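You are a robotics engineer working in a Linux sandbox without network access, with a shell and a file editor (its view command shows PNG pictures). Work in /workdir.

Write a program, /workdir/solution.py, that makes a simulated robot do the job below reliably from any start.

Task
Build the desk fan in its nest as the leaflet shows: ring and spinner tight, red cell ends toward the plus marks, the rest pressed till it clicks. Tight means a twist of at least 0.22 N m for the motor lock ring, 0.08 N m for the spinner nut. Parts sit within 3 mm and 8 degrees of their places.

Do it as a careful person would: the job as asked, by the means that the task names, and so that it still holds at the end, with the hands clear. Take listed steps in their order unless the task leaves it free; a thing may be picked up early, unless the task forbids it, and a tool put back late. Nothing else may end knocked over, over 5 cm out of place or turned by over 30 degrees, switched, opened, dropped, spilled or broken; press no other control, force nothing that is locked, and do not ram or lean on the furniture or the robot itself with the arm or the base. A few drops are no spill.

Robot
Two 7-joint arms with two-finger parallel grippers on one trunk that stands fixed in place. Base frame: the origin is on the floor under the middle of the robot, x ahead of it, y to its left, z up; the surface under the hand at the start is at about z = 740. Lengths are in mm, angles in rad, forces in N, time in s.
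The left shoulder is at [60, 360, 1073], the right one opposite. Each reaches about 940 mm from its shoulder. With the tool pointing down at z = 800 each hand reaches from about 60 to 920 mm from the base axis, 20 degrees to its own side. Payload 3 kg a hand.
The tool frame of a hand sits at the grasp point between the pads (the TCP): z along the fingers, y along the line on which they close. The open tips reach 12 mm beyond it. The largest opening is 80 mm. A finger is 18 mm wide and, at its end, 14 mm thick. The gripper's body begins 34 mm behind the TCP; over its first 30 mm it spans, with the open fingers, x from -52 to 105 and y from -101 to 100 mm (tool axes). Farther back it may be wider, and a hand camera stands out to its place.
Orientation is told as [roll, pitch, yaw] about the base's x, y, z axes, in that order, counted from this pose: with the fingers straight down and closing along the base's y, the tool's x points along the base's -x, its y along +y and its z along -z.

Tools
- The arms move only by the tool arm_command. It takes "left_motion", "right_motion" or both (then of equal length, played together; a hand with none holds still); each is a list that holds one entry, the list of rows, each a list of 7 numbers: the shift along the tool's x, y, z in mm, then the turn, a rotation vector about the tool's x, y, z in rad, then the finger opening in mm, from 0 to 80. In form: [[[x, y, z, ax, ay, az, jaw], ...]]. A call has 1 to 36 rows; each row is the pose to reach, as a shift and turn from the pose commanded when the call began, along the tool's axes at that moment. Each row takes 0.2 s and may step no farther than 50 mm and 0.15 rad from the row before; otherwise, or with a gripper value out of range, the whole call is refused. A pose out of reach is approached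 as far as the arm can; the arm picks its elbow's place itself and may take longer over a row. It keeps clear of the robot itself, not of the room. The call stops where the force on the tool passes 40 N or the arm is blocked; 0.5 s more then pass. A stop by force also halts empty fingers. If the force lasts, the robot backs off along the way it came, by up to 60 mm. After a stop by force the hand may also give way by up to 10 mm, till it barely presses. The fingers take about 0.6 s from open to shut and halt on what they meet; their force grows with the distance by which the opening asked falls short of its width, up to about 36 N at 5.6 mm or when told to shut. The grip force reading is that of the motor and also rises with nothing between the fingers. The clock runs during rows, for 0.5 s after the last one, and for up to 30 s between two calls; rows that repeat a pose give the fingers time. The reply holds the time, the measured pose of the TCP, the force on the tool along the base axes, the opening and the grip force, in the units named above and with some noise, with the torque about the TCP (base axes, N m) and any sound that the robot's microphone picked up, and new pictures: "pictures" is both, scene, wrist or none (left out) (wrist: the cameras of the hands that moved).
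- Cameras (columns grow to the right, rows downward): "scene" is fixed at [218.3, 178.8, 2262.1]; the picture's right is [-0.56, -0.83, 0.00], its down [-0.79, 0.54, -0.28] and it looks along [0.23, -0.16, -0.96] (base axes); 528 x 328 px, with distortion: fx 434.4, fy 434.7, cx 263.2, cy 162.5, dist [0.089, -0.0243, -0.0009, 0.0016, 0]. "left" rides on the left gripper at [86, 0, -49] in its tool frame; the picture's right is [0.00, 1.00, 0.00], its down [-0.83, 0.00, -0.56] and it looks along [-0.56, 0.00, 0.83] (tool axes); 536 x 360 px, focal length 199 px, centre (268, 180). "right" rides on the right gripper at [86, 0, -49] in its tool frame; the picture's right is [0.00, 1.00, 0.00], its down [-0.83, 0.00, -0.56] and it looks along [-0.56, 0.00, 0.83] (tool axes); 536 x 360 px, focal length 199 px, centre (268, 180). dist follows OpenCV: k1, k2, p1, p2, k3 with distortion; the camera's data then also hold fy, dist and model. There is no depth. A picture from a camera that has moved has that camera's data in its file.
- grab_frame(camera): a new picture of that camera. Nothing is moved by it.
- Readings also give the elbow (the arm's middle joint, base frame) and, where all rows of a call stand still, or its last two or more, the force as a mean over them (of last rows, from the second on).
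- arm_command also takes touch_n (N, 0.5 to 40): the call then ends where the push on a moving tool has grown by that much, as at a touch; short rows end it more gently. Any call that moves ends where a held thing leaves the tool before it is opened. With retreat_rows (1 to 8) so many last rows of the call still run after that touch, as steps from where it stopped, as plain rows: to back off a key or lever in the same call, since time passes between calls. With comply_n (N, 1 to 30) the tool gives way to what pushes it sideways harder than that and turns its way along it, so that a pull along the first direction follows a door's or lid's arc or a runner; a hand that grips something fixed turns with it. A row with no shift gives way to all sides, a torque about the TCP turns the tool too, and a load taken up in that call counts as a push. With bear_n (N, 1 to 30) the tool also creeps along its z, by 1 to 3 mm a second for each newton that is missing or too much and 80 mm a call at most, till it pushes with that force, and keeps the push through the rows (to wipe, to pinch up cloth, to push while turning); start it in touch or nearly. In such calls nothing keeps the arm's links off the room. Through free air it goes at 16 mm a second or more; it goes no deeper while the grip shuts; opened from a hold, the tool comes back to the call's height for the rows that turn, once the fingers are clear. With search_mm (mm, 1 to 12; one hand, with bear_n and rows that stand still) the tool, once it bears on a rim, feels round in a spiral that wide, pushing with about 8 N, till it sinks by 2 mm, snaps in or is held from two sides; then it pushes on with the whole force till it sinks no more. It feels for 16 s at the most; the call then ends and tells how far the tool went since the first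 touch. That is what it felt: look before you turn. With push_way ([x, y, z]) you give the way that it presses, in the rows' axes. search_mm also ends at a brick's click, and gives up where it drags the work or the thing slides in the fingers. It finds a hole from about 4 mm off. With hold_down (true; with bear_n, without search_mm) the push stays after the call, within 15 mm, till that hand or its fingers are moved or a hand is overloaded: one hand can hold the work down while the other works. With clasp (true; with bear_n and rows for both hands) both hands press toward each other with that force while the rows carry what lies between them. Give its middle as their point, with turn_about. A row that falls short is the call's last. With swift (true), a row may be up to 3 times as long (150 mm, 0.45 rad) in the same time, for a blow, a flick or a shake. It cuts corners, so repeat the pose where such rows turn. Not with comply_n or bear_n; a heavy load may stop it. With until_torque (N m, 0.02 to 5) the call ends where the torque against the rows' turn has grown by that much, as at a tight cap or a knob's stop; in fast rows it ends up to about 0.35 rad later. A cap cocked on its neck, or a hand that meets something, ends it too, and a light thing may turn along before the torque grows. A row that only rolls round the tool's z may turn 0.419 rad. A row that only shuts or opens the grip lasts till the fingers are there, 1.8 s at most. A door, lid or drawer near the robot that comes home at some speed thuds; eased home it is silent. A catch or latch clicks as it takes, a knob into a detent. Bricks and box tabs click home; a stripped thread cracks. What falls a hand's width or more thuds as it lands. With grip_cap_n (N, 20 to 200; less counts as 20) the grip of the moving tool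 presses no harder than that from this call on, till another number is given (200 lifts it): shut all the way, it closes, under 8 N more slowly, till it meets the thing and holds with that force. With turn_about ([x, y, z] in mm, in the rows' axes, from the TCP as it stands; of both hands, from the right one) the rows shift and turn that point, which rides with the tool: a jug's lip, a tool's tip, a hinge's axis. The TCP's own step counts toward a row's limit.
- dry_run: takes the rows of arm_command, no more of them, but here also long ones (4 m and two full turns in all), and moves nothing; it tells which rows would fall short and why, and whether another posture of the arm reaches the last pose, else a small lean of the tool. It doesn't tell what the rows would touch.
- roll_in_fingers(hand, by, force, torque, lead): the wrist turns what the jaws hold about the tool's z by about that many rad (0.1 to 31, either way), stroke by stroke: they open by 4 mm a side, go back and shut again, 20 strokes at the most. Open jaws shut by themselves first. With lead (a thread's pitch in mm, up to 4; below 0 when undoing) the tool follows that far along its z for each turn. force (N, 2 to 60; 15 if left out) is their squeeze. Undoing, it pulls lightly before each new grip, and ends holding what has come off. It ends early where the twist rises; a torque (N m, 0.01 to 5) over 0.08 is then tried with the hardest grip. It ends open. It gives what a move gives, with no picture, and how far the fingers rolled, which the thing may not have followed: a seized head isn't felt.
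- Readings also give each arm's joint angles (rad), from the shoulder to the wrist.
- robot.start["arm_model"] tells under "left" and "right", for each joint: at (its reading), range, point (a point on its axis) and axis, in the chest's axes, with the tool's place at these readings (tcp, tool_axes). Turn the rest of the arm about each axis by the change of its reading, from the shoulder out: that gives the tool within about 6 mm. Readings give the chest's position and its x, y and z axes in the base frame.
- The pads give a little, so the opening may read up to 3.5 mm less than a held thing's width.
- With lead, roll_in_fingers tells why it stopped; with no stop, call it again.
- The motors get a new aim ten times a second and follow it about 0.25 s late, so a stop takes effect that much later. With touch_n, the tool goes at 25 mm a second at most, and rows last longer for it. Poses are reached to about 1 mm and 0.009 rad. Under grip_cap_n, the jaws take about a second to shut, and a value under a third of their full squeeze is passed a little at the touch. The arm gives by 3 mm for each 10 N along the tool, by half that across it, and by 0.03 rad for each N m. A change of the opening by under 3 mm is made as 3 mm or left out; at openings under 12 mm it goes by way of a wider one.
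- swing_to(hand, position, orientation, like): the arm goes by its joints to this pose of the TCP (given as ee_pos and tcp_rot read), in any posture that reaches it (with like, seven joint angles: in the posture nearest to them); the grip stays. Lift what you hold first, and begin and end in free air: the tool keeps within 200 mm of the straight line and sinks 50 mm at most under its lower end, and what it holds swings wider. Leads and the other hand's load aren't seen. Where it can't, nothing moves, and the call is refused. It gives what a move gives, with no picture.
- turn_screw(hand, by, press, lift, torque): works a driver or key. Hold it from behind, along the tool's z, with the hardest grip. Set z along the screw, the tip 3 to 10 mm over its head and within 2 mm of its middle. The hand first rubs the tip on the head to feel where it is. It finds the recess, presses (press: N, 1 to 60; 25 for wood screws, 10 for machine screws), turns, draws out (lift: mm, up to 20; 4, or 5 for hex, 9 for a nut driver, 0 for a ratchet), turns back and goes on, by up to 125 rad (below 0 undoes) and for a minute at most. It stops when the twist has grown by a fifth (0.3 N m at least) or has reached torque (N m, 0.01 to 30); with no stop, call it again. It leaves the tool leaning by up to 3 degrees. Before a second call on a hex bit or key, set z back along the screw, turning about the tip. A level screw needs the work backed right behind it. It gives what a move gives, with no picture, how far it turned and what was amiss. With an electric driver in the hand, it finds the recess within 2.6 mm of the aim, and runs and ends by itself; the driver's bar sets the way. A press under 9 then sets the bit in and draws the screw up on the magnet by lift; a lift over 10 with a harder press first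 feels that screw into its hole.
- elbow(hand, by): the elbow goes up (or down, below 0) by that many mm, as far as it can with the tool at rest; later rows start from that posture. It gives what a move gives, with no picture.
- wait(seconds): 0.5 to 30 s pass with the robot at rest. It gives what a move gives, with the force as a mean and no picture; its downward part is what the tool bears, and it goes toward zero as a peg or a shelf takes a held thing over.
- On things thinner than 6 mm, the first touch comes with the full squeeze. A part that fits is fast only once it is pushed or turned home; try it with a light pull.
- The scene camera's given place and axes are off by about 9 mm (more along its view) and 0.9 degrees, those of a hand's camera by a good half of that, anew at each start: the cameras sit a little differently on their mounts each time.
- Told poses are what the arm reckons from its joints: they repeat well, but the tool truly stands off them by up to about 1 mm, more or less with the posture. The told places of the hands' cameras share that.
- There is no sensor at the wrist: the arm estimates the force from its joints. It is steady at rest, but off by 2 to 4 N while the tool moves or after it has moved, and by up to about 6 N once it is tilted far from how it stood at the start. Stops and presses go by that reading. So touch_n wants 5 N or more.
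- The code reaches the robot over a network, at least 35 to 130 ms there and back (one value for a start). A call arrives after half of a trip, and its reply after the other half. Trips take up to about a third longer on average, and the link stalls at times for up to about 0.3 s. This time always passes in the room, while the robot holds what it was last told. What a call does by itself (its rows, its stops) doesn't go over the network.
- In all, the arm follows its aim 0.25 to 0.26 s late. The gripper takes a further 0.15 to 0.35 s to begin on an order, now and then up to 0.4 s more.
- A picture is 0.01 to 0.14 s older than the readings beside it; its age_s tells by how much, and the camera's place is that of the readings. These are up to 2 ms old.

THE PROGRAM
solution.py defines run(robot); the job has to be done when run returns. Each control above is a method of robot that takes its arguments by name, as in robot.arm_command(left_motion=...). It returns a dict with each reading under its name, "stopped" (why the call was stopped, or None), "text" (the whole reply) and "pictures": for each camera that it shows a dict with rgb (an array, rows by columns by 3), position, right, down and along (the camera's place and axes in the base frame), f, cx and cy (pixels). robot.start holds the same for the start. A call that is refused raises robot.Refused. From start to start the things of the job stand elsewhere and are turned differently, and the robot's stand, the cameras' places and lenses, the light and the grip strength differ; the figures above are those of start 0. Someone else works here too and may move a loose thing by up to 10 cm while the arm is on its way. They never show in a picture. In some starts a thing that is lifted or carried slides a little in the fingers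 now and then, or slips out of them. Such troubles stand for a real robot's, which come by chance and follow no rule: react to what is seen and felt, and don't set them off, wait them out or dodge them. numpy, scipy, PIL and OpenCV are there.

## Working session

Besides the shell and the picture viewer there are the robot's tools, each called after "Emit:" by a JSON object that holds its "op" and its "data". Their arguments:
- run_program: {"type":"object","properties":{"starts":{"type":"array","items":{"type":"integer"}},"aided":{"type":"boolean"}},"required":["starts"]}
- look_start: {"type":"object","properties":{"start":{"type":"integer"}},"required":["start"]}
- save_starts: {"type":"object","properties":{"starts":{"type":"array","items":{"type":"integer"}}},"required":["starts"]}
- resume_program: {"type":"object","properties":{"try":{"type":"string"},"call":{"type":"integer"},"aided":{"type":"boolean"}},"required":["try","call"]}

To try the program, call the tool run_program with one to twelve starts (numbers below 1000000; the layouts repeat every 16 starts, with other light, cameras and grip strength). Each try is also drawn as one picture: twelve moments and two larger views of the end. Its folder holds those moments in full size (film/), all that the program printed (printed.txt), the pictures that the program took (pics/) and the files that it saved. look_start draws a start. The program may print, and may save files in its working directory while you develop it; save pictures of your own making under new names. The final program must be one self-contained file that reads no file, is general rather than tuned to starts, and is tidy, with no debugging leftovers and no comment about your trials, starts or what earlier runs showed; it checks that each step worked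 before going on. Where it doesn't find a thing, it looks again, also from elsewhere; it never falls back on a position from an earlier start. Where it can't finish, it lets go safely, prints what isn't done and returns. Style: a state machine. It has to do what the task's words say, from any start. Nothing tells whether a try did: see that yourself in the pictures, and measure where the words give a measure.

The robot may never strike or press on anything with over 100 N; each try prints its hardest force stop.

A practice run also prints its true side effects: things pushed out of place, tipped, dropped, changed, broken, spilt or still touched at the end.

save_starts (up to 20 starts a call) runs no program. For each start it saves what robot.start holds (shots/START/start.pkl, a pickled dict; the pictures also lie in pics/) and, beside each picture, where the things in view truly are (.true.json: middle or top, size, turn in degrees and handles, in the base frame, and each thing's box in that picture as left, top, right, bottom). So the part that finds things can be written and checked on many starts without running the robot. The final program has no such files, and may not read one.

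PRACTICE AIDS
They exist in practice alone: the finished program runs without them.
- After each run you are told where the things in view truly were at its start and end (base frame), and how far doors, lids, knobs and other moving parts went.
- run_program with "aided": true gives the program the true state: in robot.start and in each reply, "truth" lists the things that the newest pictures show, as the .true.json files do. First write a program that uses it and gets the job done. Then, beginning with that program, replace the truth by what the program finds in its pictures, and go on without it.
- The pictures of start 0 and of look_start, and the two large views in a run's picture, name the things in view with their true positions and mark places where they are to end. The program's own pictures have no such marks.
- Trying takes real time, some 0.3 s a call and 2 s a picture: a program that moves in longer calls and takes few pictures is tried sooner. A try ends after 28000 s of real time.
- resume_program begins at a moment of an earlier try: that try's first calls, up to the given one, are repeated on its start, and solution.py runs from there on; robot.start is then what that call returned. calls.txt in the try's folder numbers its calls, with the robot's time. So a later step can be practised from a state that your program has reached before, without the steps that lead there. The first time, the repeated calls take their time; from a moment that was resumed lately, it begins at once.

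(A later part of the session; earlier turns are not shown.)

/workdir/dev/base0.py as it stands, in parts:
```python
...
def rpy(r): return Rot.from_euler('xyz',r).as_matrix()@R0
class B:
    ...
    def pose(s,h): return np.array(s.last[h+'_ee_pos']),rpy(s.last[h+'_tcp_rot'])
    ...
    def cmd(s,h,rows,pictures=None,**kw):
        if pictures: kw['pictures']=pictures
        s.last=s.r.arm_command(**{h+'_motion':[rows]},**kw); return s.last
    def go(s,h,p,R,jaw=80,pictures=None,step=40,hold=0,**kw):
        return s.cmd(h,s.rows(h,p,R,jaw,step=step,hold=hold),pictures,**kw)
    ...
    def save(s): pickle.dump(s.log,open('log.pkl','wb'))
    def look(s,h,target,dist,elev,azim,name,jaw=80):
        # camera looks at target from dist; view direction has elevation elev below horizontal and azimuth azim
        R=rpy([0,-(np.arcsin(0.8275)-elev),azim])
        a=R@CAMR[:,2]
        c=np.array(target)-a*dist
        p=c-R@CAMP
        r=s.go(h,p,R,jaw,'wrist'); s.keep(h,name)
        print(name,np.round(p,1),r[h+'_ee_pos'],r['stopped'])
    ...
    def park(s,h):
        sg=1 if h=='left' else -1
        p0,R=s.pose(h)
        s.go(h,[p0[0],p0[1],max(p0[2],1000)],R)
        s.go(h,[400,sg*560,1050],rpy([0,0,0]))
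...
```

View /workdir/tmp/a.png

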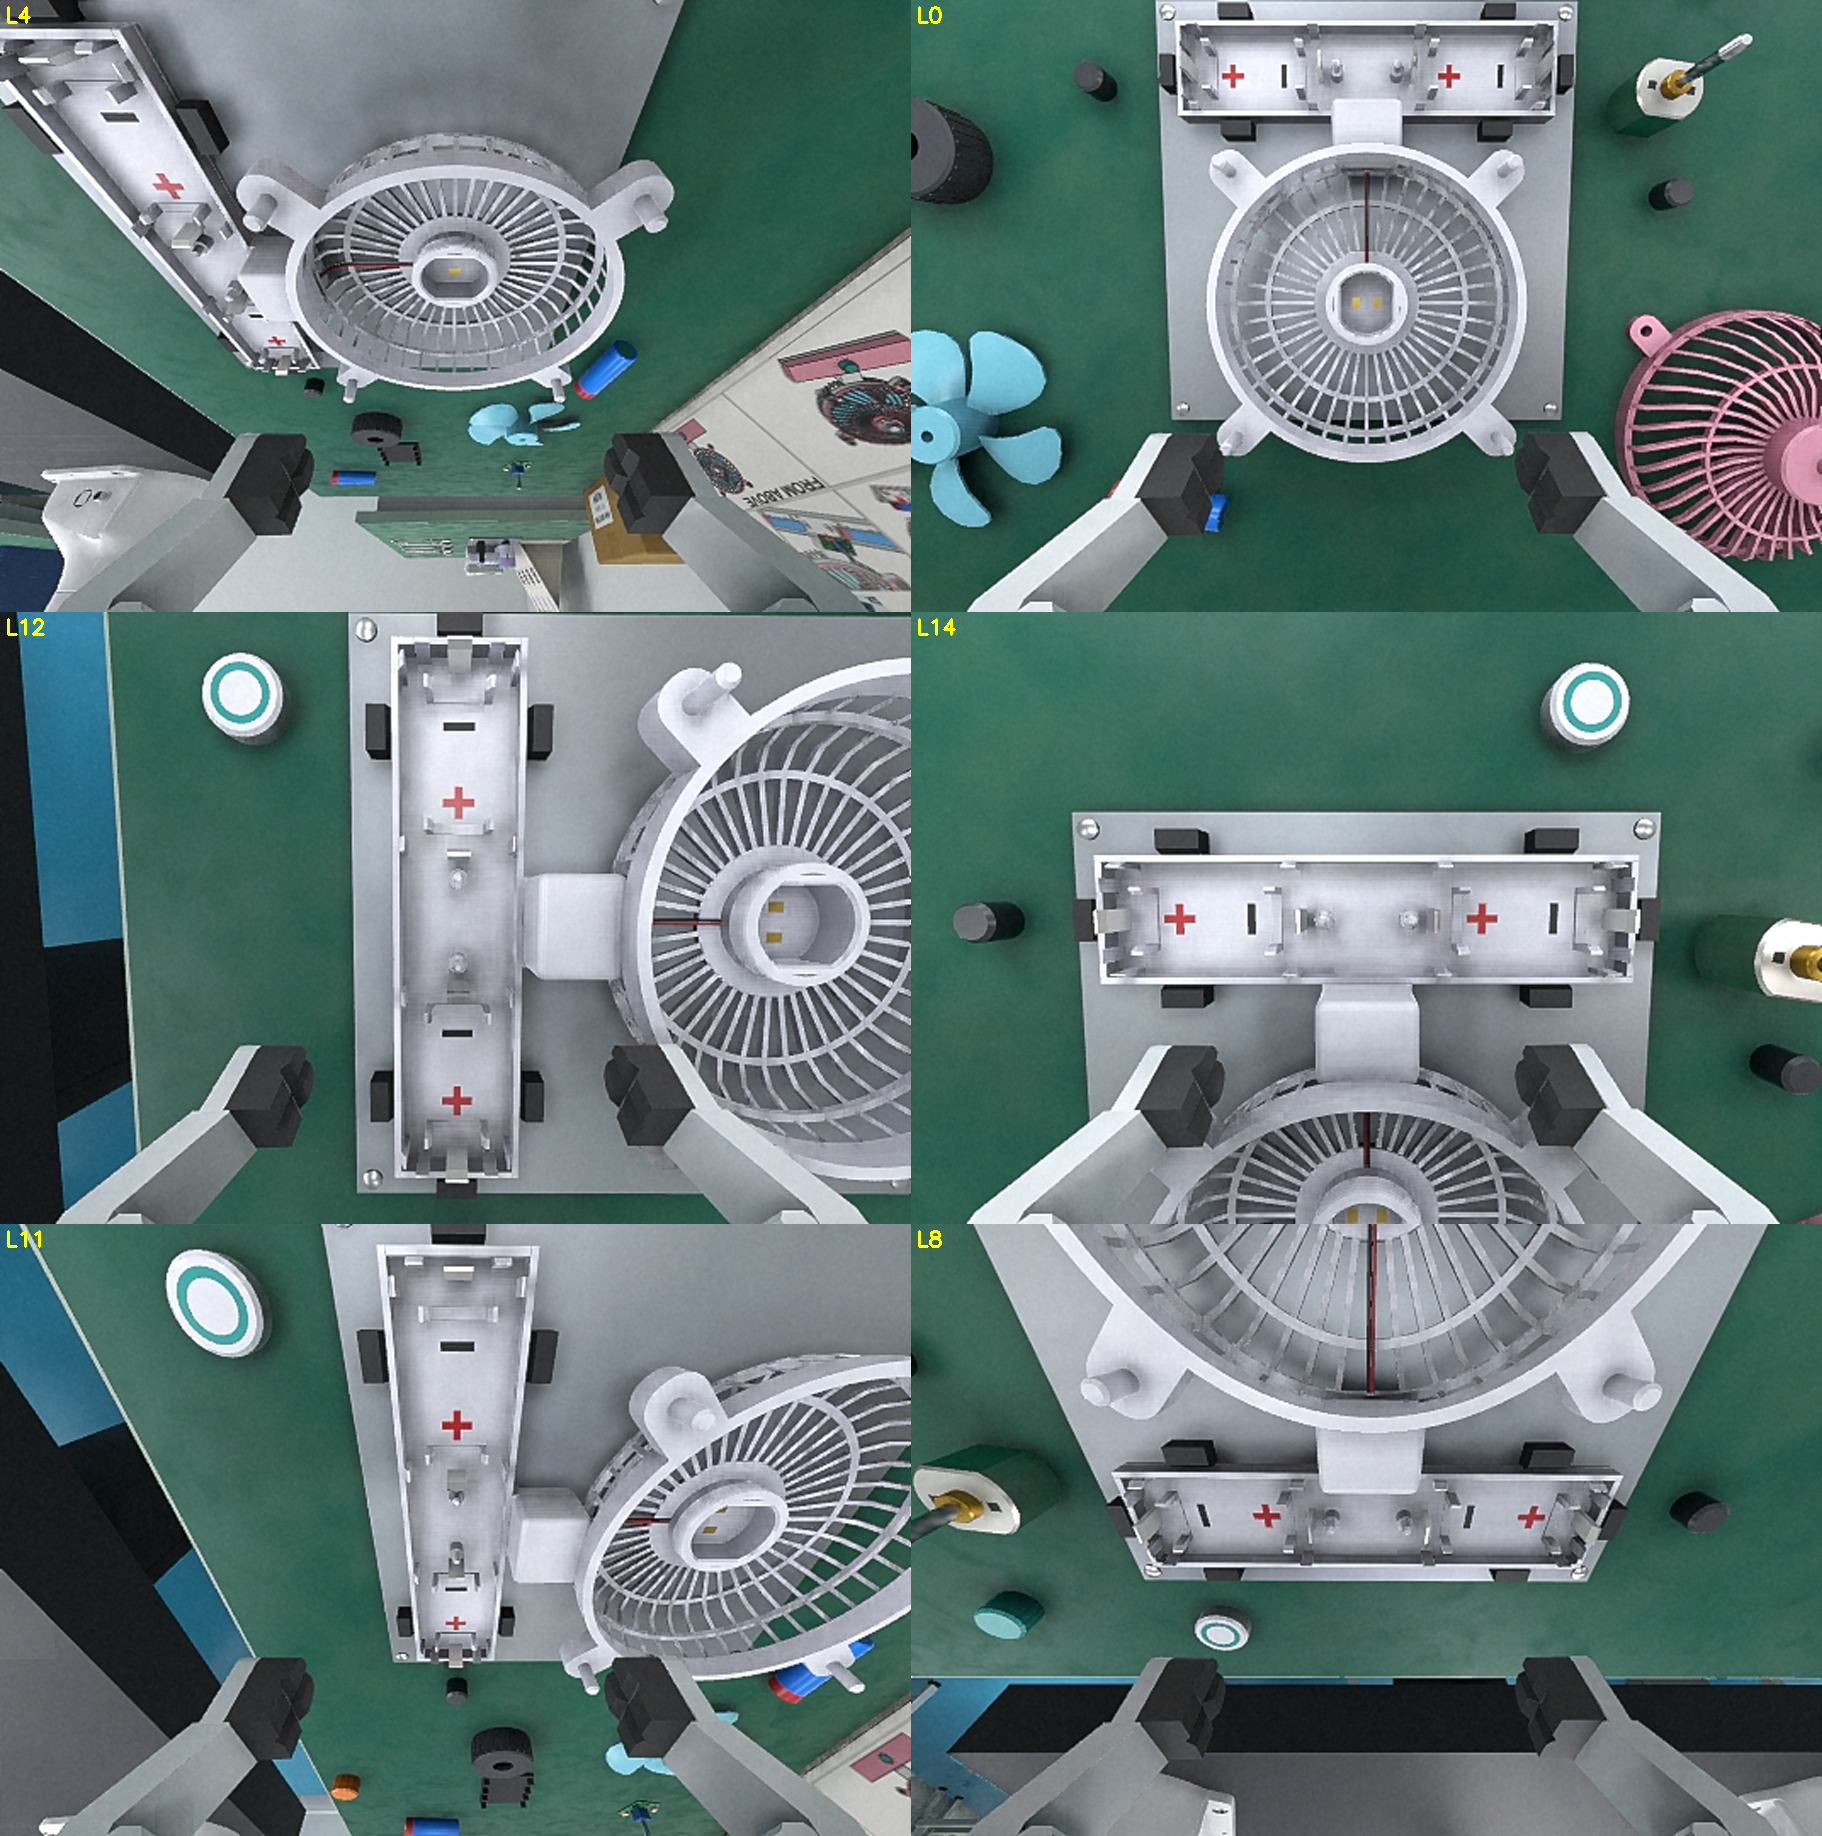

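View /workdir/tmp/b.png

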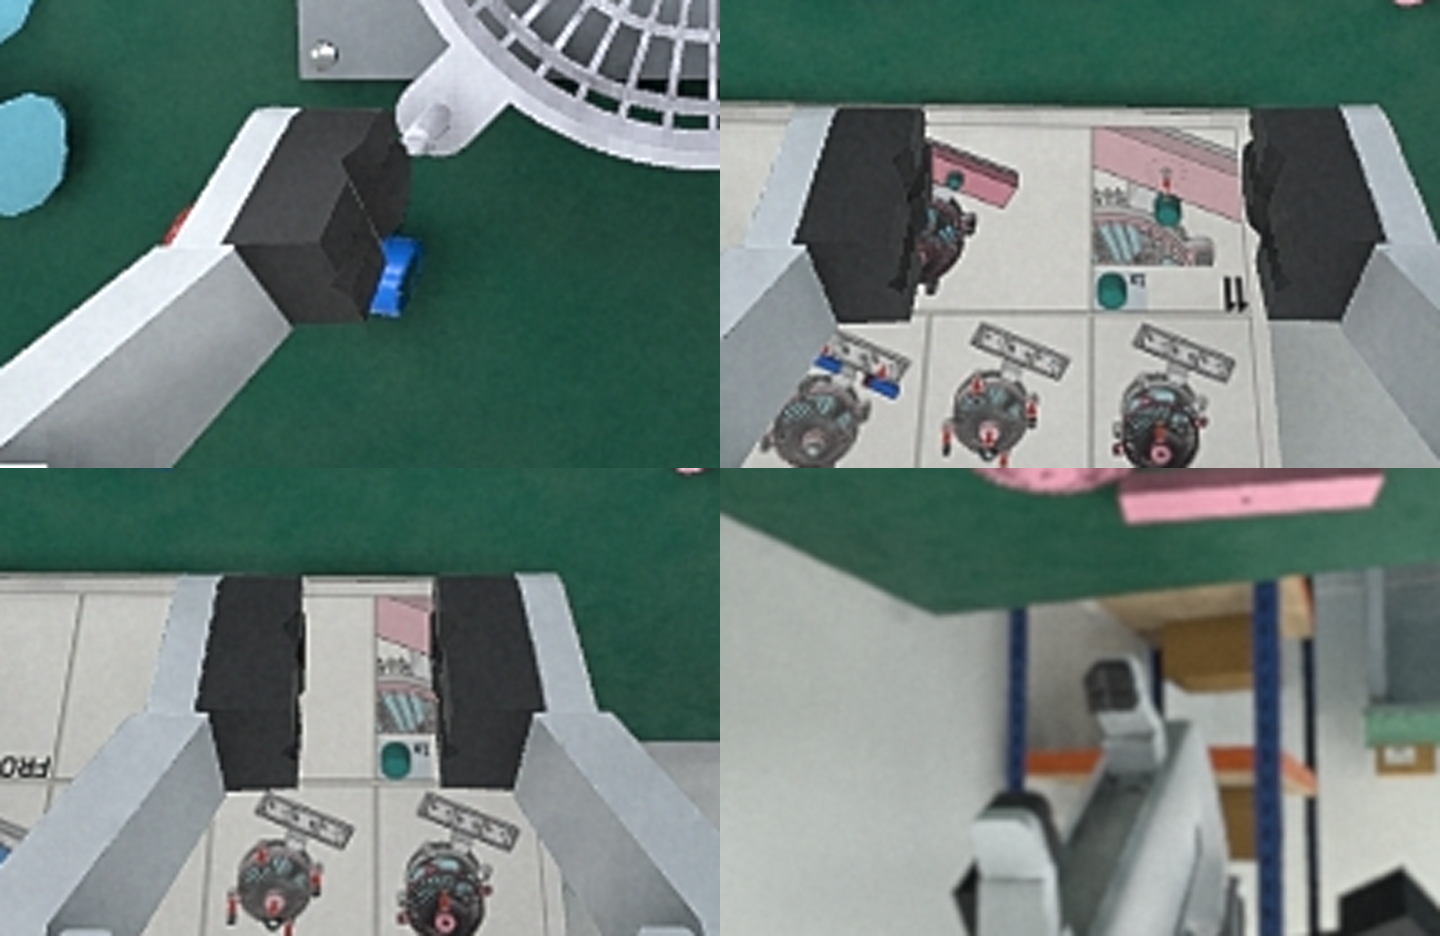

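```bash
cd /workdir; cat > dev/vis0.py <<'E'
import numpy as np, cv2, pickle
from scipy.spatial.transform import Rotation as Rot
from scipy.optimize import least_squares
from scipy import ndimage as ndi
def cam(pic,cal):
    R=np.array([pic['right'],pic['down'],pic['along']]).T
    u,_,vt=np.linalg.svd(R); R=u@vt
    return np.array(pic['position'])+R@cal[:3], R@Rot.from_rotvec(cal[3:6]).as_matrix()
def proj(pic,cal,X):
    c,R=cam(pic,cal); q=(np.asarray(X,float)-c)@R
    f=pic['f']*(1+(cal[6] if len(cal)>6 else 0)); du,dv=(cal[7:9] if len(cal)>7 else (0,0))
    return np.stack([pic['cx']+du+f*q[...,0]/q[...,2],pic['cy']+dv+f*q[...,1]/q[...,2]],-1)
def ortho(pic,cal,z,x0,x1,y0,y1,res):
    xs=np.arange(x0,x1,res); ys=np.arange(y0,y1,res)
    X,Y=np.meshgrid(xs,ys,indexing='ij')
    uv=proj(pic,cal,np.stack([X,Y,np.full_like(X,z)],-1)).astype(np.float32)
    return cv2.remap(pic['rgb'][...,::-1],uv[...,0],uv[...,1],cv2.INTER_CUBIC)
def load(d): return {r['name']:r for r in pickle.load(open(d+'/log.pkl','rb'))}
E
cat > tmp/cal.py <<'E'
import sys; sys.path.insert(0,'dev')
from vis0 import *
L=load('runs/005_start9'); L.update({k:v for k,v in load('runs/004_start9').items() if v['hand']=='left'})
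P=np.array([[411,60,748],[411,172,748],[535,125,752],[535,135,752]],float)
cal=np.zeros(6)
for it in range(3):
    obs=[]
    for n,r in L.items():
        if r['hand']!='left': continue
        im=r['pic']['rgb'].astype(float); R_,G,B=im.transpose(2,0,1)
        for j,(ch,th) in enumerate([(R_-np.maximum(G,B),45)]*2+[(np.minimum(R_,G)-B,35)]*2):
            lab,k=ndi.label(ch>th)
            if not k: continue
            uv=proj(r['pic'],cal,P[j])
            w=np.clip(ch-th*.5,0,None)
            cs=np.array(ndi.center_of_mass(w,lab,range(1,k+1)))[:,::-1]; ar=ndi.sum(ch>th,lab,range(1,k+1))
            d=np.linalg.norm(cs-uv,axis=1)+1000*(ar<12); i=d.argmin()
            if d[i]<([14,5,2.5][it] if j<2 else [0,5,2.5][it]): obs.append((n,j,cs[i]))
    def res(x):
        return np.concatenate([proj(L[n]['pic'],x[:6],x[6:].reshape(-1,3)[j])-c for n,j,c in obs]+[0.01*(x[6:]-P.ravel())])
    s=least_squares(res,np.r_[cal,P.ravel()],loss='soft_l1',f_scale=.3,x_scale='jac')
    cal=s.x[:6]; P=s.x[6:].reshape(-1,3)
    print(len(obs),np.round(cal,4),np.round(P,2),np.median(abs(s.fun[:-12])))
np.save('tmp/cal9L.npy',cal)
E
python3 tmp/cal.py; python3 -c "
import pickle
for s in range(16):
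    st=pickle.load(open(f'shots/{s}/start.pkl','rb'))
    print([sorted(set(st['pictures'][h])-{'rgb','position','right','down','along','age_s'}) for h in ('left','right')][0],end=' ')
"
```

```text
47 [-1.1224e+00 -2.7460e-01  8.5152e+00  2.7000e-03  5.6000e-03  3.0000e-04] [[411.46  56.79 748.95]
 [411.55 174.92 748.82]
 [535.   125.   752.  ]
 [535.   135.   752.  ]] 0.15290901416117464
77 [-9.6980e-01 -2.5440e-01  8.6853e+00  2.8000e-03  4.8000e-03  2.0000e-04] [[411.49  56.84 748.87]
 [411.62 174.91 748.84]
 [535.38 123.62 748.78]
 [535.39 135.54 748.84]] 0.14832198472791447
77 [-9.6980e-01 -2.5440e-01  8.6854e+00  2.8000e-03  4.8000e-03  2.0000e-04] [[411.49  56.84 748.87]
 [411.62 174.91 748.84]
 [535.38 123.62 748.78]
 [535.39 135.54 748.84]] 0.14831316424798047
['cx', 'cy', 'f'] ['cx', 'cy', 'f'] ['cx', 'cy', 'f'] ['cx', 'cy', 'f'] ['cx', 'cy', 'f'] ['cx', 'cy', 'f'] ['cx', 'cy', 'f'] ['cx', 'cy', 'f'] ['cx', 'cy', 'f'] ['cx', 'cy', 'f'] ['cx', 'cy', 'f'] ['cx', 'cy', 'f'] ['cx', 'cy', 'f'] ['cx', 'cy', 'f'] ['cx', 'cy', 'f'] ['cx', 'cy', 'f'] 
```

```bash
cd /workdir; cat >> dev/vis0.py <<'E'
def grid(im,x0,x1,y0,y1,res,ox=0,oy=0,step=10):
    im=im.copy()
    for x in np.arange(np.ceil((x0-ox)/step)*step,x1-ox,step):
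        v=int(round((x+ox-x0)/res)); cv2.line(im,(0,v),(12,v),(0,255,255),1); cv2.putText(im,f'{x:.0f}',(14,v+4),0,0.4,(0,255,255),1)
        for y in np.arange(np.ceil((y0-oy)/step)*step,y1-oy,step):
            u=int(round((y+oy-y0)/res)); cv2.circle(im,(u,v),1,(255,0,255),-1)
    for y in np.arange(np.ceil((y0-oy)/step)*step,y1-oy,step):
        u=int(round((y+oy-y0)/res)); cv2.line(im,(u,0),(u,12),(0,255,255),1); cv2.putText(im,f'{y:.0f}',(u-10,24),0,0.4,(0,255,255),1)
    return im
def elev(pic,cal,o,a,b,ra,rb,res):
    A,B=np.meshgrid(np.arange(*ra,res),np.arange(*rb,res),indexing='ij')
    uv=proj(pic,cal,np.array(o)+A[...,None]*np.array(a)+B[...,None]*np.array(b)).astype(np.float32)
    return cv2.remap(pic['rgb'][...,::-1],uv[...,0],uv[...,1],cv2.INTER_CUBIC)
E
cat > tmp/o.py <<'E'
import sys; sys.path.insert(0,'dev')
from vis0 import *
L=load('runs/005_start9'); L.update({k:v for k,v in load('runs/004_start9').items() if v['hand']=='left'})
cal=np.load('tmp/cal9L.npy')
ox,oy=535.4,129.6
# vertical plane through the foot's axis, seen from the front and from behind
ims=[]
for n in ['foot1','L15']:
    im=elev(L[n]['pic'],cal,[411.5,oy,0],[0,0,-1],[0,1,0],(-780,-740),(-115,115),0.125)
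    ims.append(grid(im,-780,-740,-115,115,0.125))
for n in ['foot0']:
    a=(375,450,oy-115,oy+115,0.125)
    ims.append(grid(ortho(L[n]['pic'],cal,748.8,*a),*a,411.5,oy))
cv2.imwrite('tmp/a.png',np.vstack(ims))
E
python3 tmp/o.py
```

```text
(no output)
```

View /workdir/tmp/a.png

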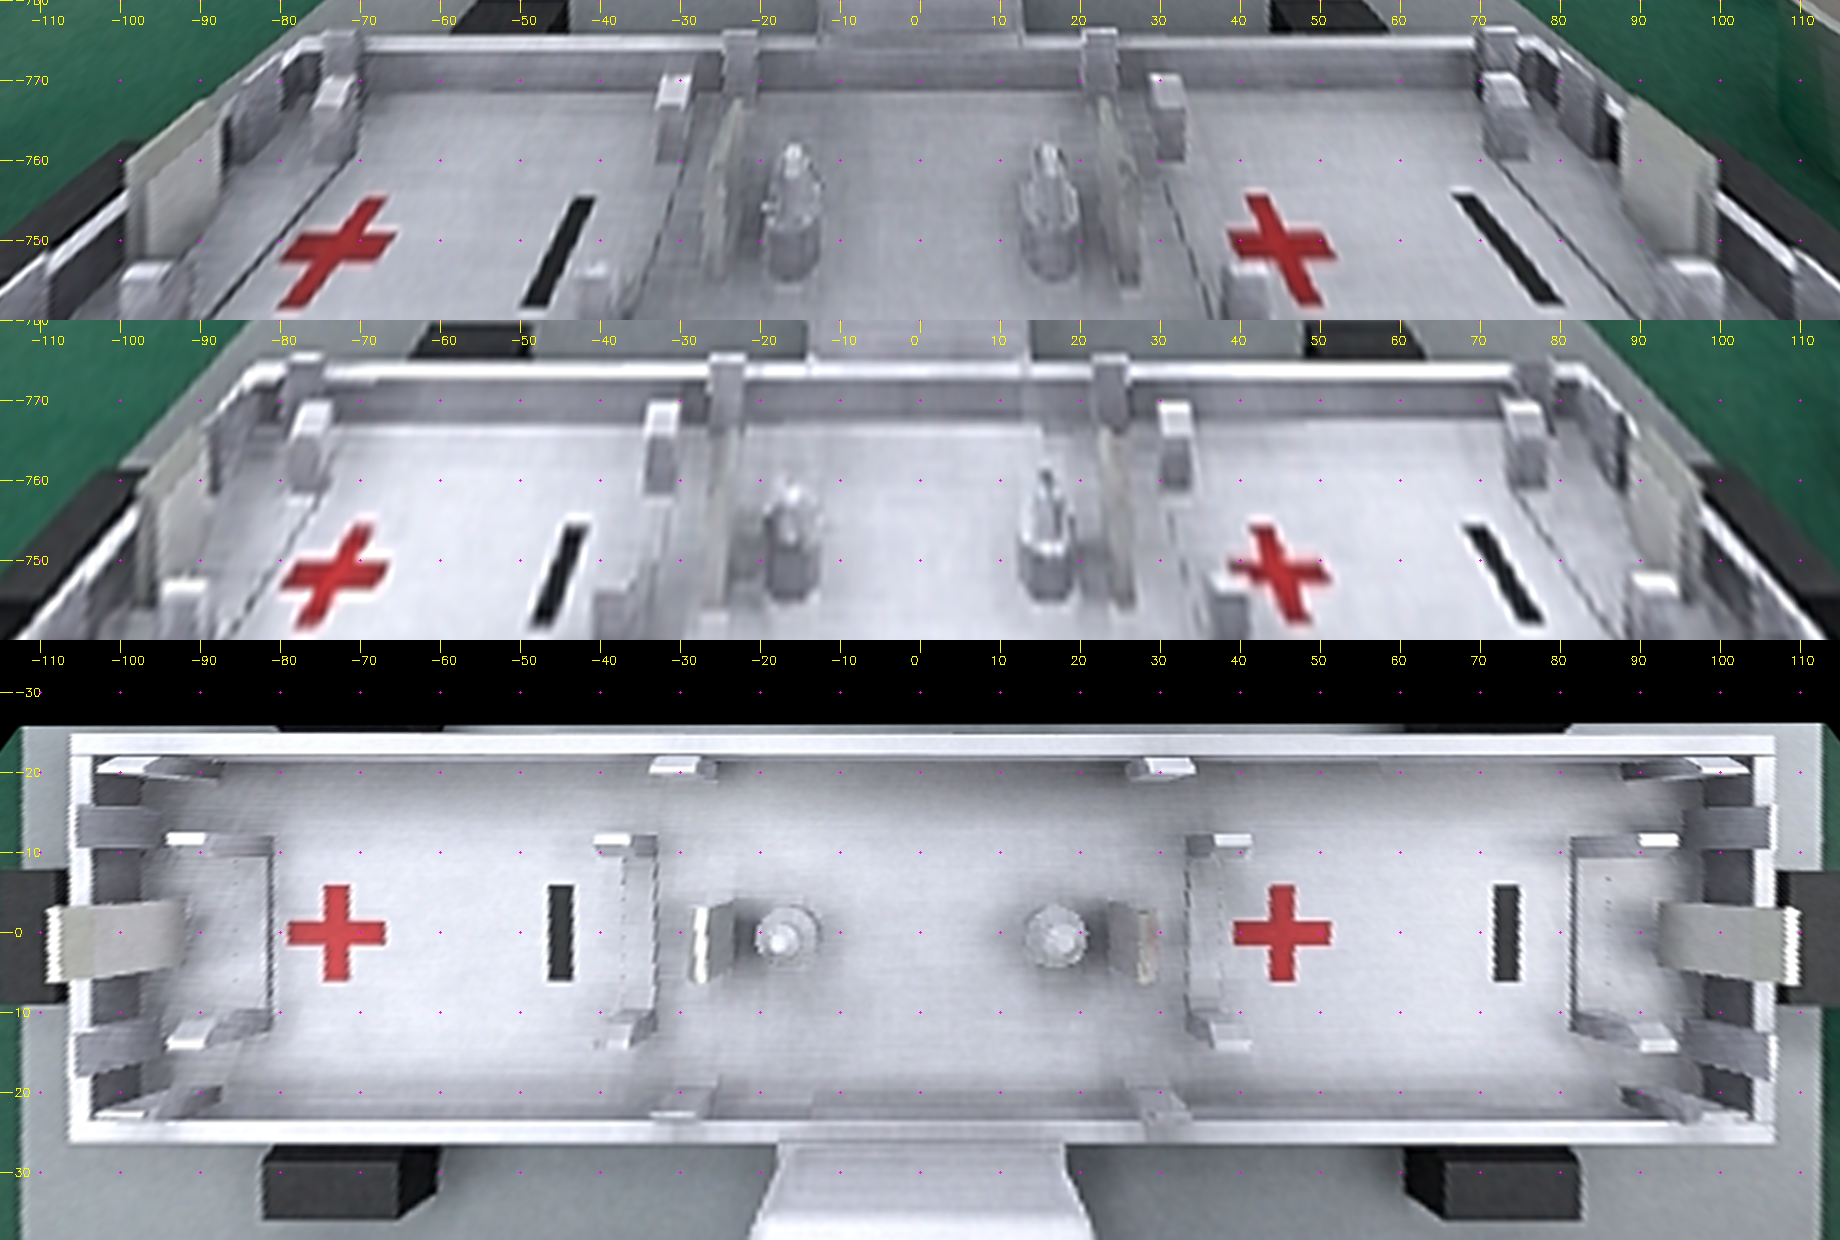

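```bash
cd /workdir; cat > tmp/o.py <<'E'
import sys; sys.path.insert(0,'dev')
from vis0 import *
L=load('runs/005_start9'); L.update({k:v for k,v in load('runs/004_start9').items() if v['hand']=='left'})
cal=np.load('tmp/cal9L.npy')
ox,oy=535.4,129.6
ims=[]
def el(n,o,b,zr,w,res=0.125):
    im=elev(L[n]['pic'],cal,[o[0],o[1],0],[0,0,-1],b,(-zr[1],-zr[0]),(-w,w),res)
    return grid(im,-zr[1],-zr[0],-w,w,res)
s=np.sqrt(.5)
r1=np.hstack([el('L4',(ox,oy),[1,0,0],(740,810),100,0.125)])
r2=np.hstack([el('L2',(ox,oy),[s,s,0],(740,810),100,0.125)])
r3=np.hstack([el('fanmotor1',(425.4,283.6),[0,1,0],(735,805),25),el('frontguard1',(614.4,355.6),[0,1,0],(735,805),75)])
cv2.imwrite('tmp/a.png',np.vstack([r1,r2,r3]))
E
python3 tmp/o.py
```

```text
(no output)
```

View /workdir/tmp/a.png

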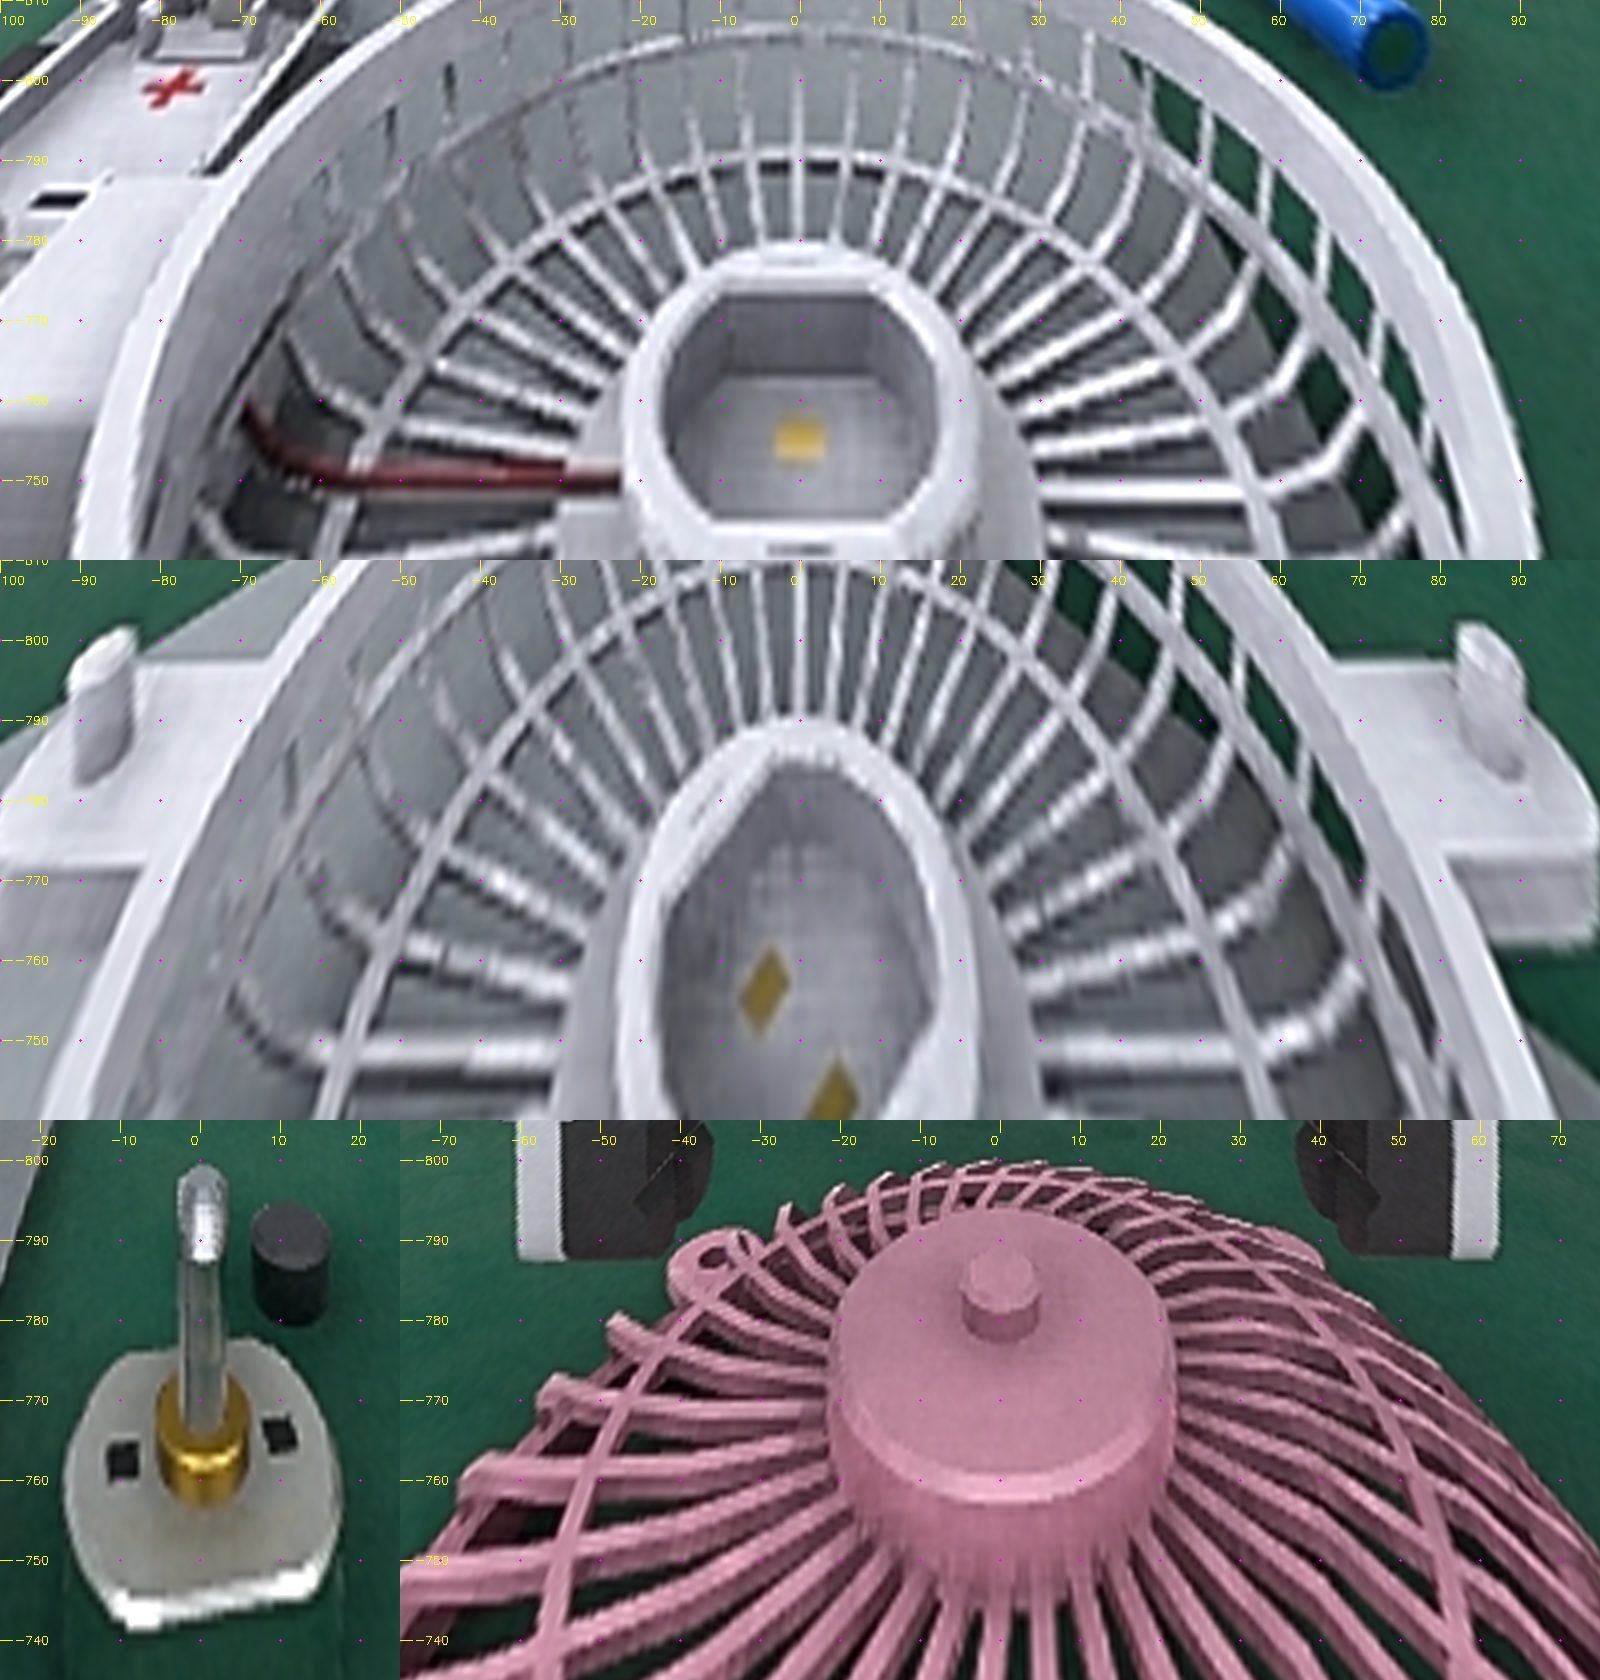

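```bash
cd /workdir; cat dev/base0.py > solution.py; cat >> solution.py <<'E'
def show(b,h,tag=''):
    r=b.last; print(tag,r['clock'],r[h+'_ee_pos'],r[h+'_tcp_rot'],r[h+'_ft_force'],r[h+'_grip_width'],r['stopped'])
def run(robot):
    b=B(robot)
    b.park('right'); print(b.last['text'][-300:])
    b.cmd('right',[[0,0,0,0,0,0,80]]); print([l for l in b.last['text'].split('\n') if 'allow' in l], b.last['right_joint angles'])
    h='left'; V=rpy([0,0,0])
    b.go(h,[500,130,950],V); show(b,h,'go')
    for i in range(2): b.last=robot.wait(seconds=0.5); show(b,h,'wait')
    for d in [(30,0,0),(0,30,0),(0,0,30),(1,0,0),(0.3,0,0),(0.3,0,0),(0,0.3,0),(-0.5,-0.5,0)]:
        b.cmd(h,[[*d,0,0,0,80]]); show(b,h,str(d))
        b.last=robot.wait(seconds=0.5); show(b,h,'   wait')
    b.go(h,[330,100,900],V,0); b.go(h,[330,100,765],V,0); show(b,h,'above')
    b.go(h,[330,100,745],V,0,step=2,touch_n=5); show(b,h,'touch'); print(b.last['text'])
    b.last=robot.wait(seconds=0.5); show(b,h,'   wait')
    b.go(h,[330,100,880],V,0)
    # probe the hand with the far left pin: the hand stands beyond it, its back toward the pin
    pin=np.array([535.4+61.5,129.6+61.5]); R=rpy([0,0,-np.pi*3/4])
    for tx,ty in [(-45,0),(-35,0),(-27,0),(-20,75),(-25,90)]:
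        p=np.r_[pin,0]-R@np.array([tx,ty,0])
        b.go(h,[p[0],p[1],880],R,0); b.go(h,[p[0],p[1],790],R,0)
        b.go(h,[p[0],p[1],752],R,0,step=3,touch_n=5); show(b,h,f'probe {tx} {ty}')
        b.go(h,[p[0],p[1],880],R,0)
    b.go(h,[500,130,950],V,30)
    P,_=b.pose(h)
    b.look('right',P+[-20,0,40],260,0.3,1.57,'side'); 
    b.save()
E
```

```text
(no output)
```

Emit:
{"op": "run_program", "data": {"starts": [9], "aided": true}}

```text
start 9: the program ran to its end; ended at 80 s after 49 calls; force stops 0; side effects: none; picture: runs/006_start9/film.png
truly, at the start (base frame, mm): fan motor middle [425.0, 284.0, 769.0], turned 172.0 degrees; fan propeller middle [609.0, -114.0, 750.0], turned -72.0 degrees; front guard middle [614.0, 356.0, 763.0], turned 180.0 degrees; speed board middle [629.0, -283.0, 756.0], turned 70.0 degrees; motor lock ring middle [452.0, -113.0, 750.0], turned 51.0 degrees; spinner nut middle [301.0, -192.0, 747.0], turned 172.0 degrees; centre cap middle [330.0, 214.0, 745.0], turned 79.0 degrees; retaining cap middle [363.0, 432.0, 746.0], turned -15.0 degrees; retaining cap middle [412.0, -20.0, 746.0], turned -159.0 degrees; retaining cap middle [422.0, 413.0, 746.0], turned -41.0 degrees; retaining cap middle [473.0, 302.0, 746.0], turned 162.0 degrees; battery cell middle [655.0, 13.0, 749.0], turned -101.0 degrees; battery cell middle [383.0, -312.0, 749.0], turned 172.0 degrees; foot cover middle [499.0, 494.0, 750.0], turned 169.0 degrees; speed knob middle [344.0, 328.0, 748.0], turned 35.0 degrees; desk fan leaflet middle [863.0, 17.0, 873.0], turned -91.0 degrees
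truly, at the end (base frame, mm): fan motor middle [425.0, 284.0, 769.0], turned 172.0 degrees; fan propeller middle [609.0, -114.0, 750.0], turned -72.0 degrees; front guard middle [614.0, 356.0, 763.0], turned 180.0 degrees; speed board middle [629.0, -283.0, 756.0], turned 70.0 degrees; motor lock ring middle [452.0, -113.0, 750.0], turned 51.0 degrees; spinner nut middle [301.0, -192.0, 747.0], turned 172.0 degrees; centre cap middle [330.0, 214.0, 745.0], turned 79.0 degrees; retaining cap middle [363.0, 432.0, 746.0], turned -15.0 degrees; retaining cap middle [412.0, -20.0, 746.0], turned -159.0 degrees; retaining cap middle [422.0, 413.0, 746.0], turned -41.0 degrees; retaining cap middle [473.0, 302.0, 746.0], turned 162.0 degrees; battery cell middle [655.0, 13.0, 749.0], turned -101.0 degrees; battery cell middle [383.0, -312.0, 749.0], turned 172.0 degrees; foot cover middle [499.0, 494.0, 750.0], turned 169.0 degrees; speed knob middle [344.0, 328.0, 748.0], turned 35.0 degrees; desk fan body middle [498.0, 130.0, 773.0], turned -90.0 degrees
9.7, 99.7, 752.3] [-0.002, 0.0, 0.003] [0.4, -0.3, -0.1] 0.0 stopped in row 10 (left hand): the force on the tool changed by as much as was asked; the commanded pose now lies on the row's line, as far along as the tool got
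clock: 31.8
left_ee_pos: [329.7, 99.7, 752.3]
left_tcp_rot: [-0.002, 0.0, 0.003]
left_ft_force: [0.4, -0.3, -0.1]
left_torque: [0.06, -0.17, 0.04]
left_grip_width: 0.0
left_grasp_force: 28.2
left_joint angles: [0.555, 0.372, 0.093, 2.716, -0.515, 0.063, 1.157]
left_elbow: [218.0, 253.0, 1338.1]
right_ee_pos: [399.9, -559.8, 1050.3]
right_tcp_rot: [0.0, 0.0, 0.0]
right_ft_force: [0.0, -0.3, 1.0]
right_torque: [0.01, -0.06, 0.02]
right_grip_width: 79.9
right_grasp_force: 0.1
right_joint angles: [-0.138, -0.48, -0.377, 2.58, -0.201, 1.021, -0.368]
right_elbow: [-20.9, -379.0, 1389.0]
left joints allow a turn about the tool's z of: [5.411, -2.094]
chest position: [-0.0, 0.0, 1072.9]
chest axes: [[1.0, 0.0, 0.0], [0.0, 1.0, 0.0], [0.0, 0.0, 1.0]]
stopped in row 10 (left hand): the force on the tool changed by as much as was asked; the commanded pose now lies on the row's line, as far along as the tool got
   wait 32.9 [329.8, 99.7, 752.3] [-0.002, 0.0, 0.003] [0.6, -0.3, 0.1] 0.0 None
probe -45 0 43.4 [629.8, 222.9, 754.0] [0.003, -0.003, -2.356] [-1.5, 1.0, 0.5] 0.0 stopped in row 13 (left hand): the force on the tool changed by as much as was asked; the commanded pose now lies on the row's line, as far along as the tool got
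probe -35 0 50.4 [622.2, 215.5, 754.0] [0.002, 0.002, -2.356] [-1.5, -0.3, 1.1] 0.0 stopped in row 13 (left hand): the force on the tool changed by as much as was asked; the commanded pose now lies on the row's line, as far along as the tool got
probe -27 0 57.1 [615.2, 209.5, 758.4] [0.0, 0.002, -2.356] [-0.8, 0.0, 1.2] 0.0 stopped in row 13 (left hand): the force on the tool changed by as much as was asked; the commanded pose now lies on the row's line, as far along as the tool got
probe -20 75 63.9 [558.5, 258.5, 758.2] [-0.007, 0.0, -2.356] [-0.6, 0.1, 0.2] 0.0 stopped in row 13 (left hand): the force on the tool changed by as much as was asked; the commanded pose now lies on the row's line, as far along as the tool got
probe -25 90 70.6 [551.2, 272.9, 756.3] [-0.004, 0.004, -2.356] [0.2, 1.7, 1.4] 0.0 stopped in row 13 (left hand): the force on the tool changed by as much as was asked; the commanded pose now lies on the row's line, as far along as the tool got
side [ 480.4  -20.4 1082.6] [480.6, -20.3, 1082.7] None
```

```bash
cd /workdir; head -32 runs/006_start9/printed.txt | cut -c1-170; python3 -c "
import sys; sys.path.insert(0,'dev')
from vis0 import *
L=load('runs/006_start9'); r=L['side']; p=np.array(r['left_ee_pos']); print(p)
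a=(-170,30,-130,80,0.25)
im=elev(r['pic'],np.zeros(6),p+[0,-100,0],[0,0,-1],[1,0,0],a[:2],a[2:4],a[4]); 
im2=elev(r['pic'],np.zeros(6),p+[0,0,0],[0,0,-1],[1,0,0],a[:2],a[2:4],a[4]); 
cv2.imwrite('tmp/a.png',np.hstack([grid(im,*a),grid(im2,*a)]))
"
```

```text
: 0.0
right_joint angles: [-0.136, -0.482, -0.38, 2.58, -0.199, 1.021, -0.374]
right_elbow: [-21.9, -380.1, 1389.0]
right joints allow a turn about the tool's z of: [2.618, -4.014]
chest position: [0.1, 0.1, 1072.9]
chest axes: [[1.0, -0.0001, -0.0001], [0.0001, 1.0, -0.0001], [0.0001, 0.0001, 1.0]]
["right joints allow a turn about the tool's z of: [2.618, -4.014]"] [-0.138, -0.48, -0.377, 2.58, -0.201, 1.021, -0.368]
go 7.9 [499.9, 131.0, 950.3] [0.0, 0.0, -0.002] [-0.9, 0.8, -0.8] 79.9 None
wait 9.0 [499.8, 131.0, 950.3] [0.0, 0.0, -0.002] [-1.0, 0.7, -1.0] 79.9 None
wait 10.1 [499.8, 131.0, 950.3] [0.0, 0.0, -0.002] [-1.0, 0.5, -1.0] 79.9 None
(30, 0, 0) 11.6 [470.6, 130.6, 950.5] [0.0, 0.0, -0.002] [-1.4, -0.1, -0.7] 79.9 None
   wait 12.7 [470.6, 130.7, 950.4] [0.0, 0.0, -0.002] [-1.3, -0.2, -0.7] 79.9 None
(0, 30, 0) 13.6 [469.8, 160.2, 950.2] [-0.002, 0.0, -0.002] [-0.8, -0.4, 1.1] 79.9 None
   wait 14.7 [469.8, 160.1, 950.1] [0.0, 0.0, -0.002] [-0.4, 0.0, 1.1] 79.9 None
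(0, 0, 30) 15.7 [470.0, 160.9, 919.6] [0.0, 0.0, -0.002] [-1.1, 0.9, 0.2] 79.9 None
   wait 16.8 [470.1, 160.8, 919.7] [0.0, 0.0, -0.002] [-1.1, 0.5, 0.3] 79.9 None
(1, 0, 0) 17.6 [469.2, 160.2, 919.3] [0.0, 0.0, -0.002] [-0.2, -0.2, 0.7] 79.9 None
   wait 18.7 [469.2, 160.3, 919.4] [0.0, 0.0, -0.002] [-0.1, -0.1, 0.5] 79.9 None
(0.3, 0, 0) 19.5 [469.2, 160.3, 919.4] [0.0, 0.0, -0.002] [-0.1, 0.0, 0.6] 79.9 None
   wait 20.6 [469.2, 160.3, 919.4] [0.0, 0.0, -0.002] [-0.1, 0.0, 0.5] 79.9 None
(0.3, 0, 0) 21.4 [469.2, 160.3, 919.4] [0.0, 0.0, -0.002] [-0.2, -0.2, 0.5] 79.9 None
   wait 22.5 [469.2, 160.3, 919.4] [0.0, 0.0, -0.002] [-0.2, 0.0, 0.6] 79.9 None
(0, 0.3, 0) 23.3 [469.2, 160.3, 919.4] [0.0, 0.0, -0.002] [-0.2, -0.1, 0.6] 79.9 None
   wait 24.4 [469.2, 160.3, 919.4] [0.0, 0.0, -0.002] [0.0, -0.2, 0.5] 79.9 None
(-0.5, -0.5, 0) 25.2 [469.2, 160.2, 919.4] [0.0, 0.0, -0.002] [-0.1, -0.1, 0.6] 79.9 None
   wait 26.3 [469.2, 160.3, 919.4] [0.0, 0.0, -0.002] [-0.2, -0.1, 0.6] 79.9 None
above 29.3 [330.0, 100.6, 765.2] [0.005, 0.003, -0.004] [-0.3, -1.0, -0.6] 0.0 None
touch 31.8 [329.7, 99.7, 752.3] [-0.002, 0.0, 0.003] [0.4, -0.3, -0.1] 0.0 stopped in row 10 (left hand): the force on the tool changed by as much as was asked; the comma
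clock: 31.8
left_ee_pos: [329.7, 99.7, 752.3]
left_tcp_rot: [-0.002, 0.0, 0.003]
left_ft_force: [0.4, -0.3, -0.1]
[500.3 130.2 950.5]
```

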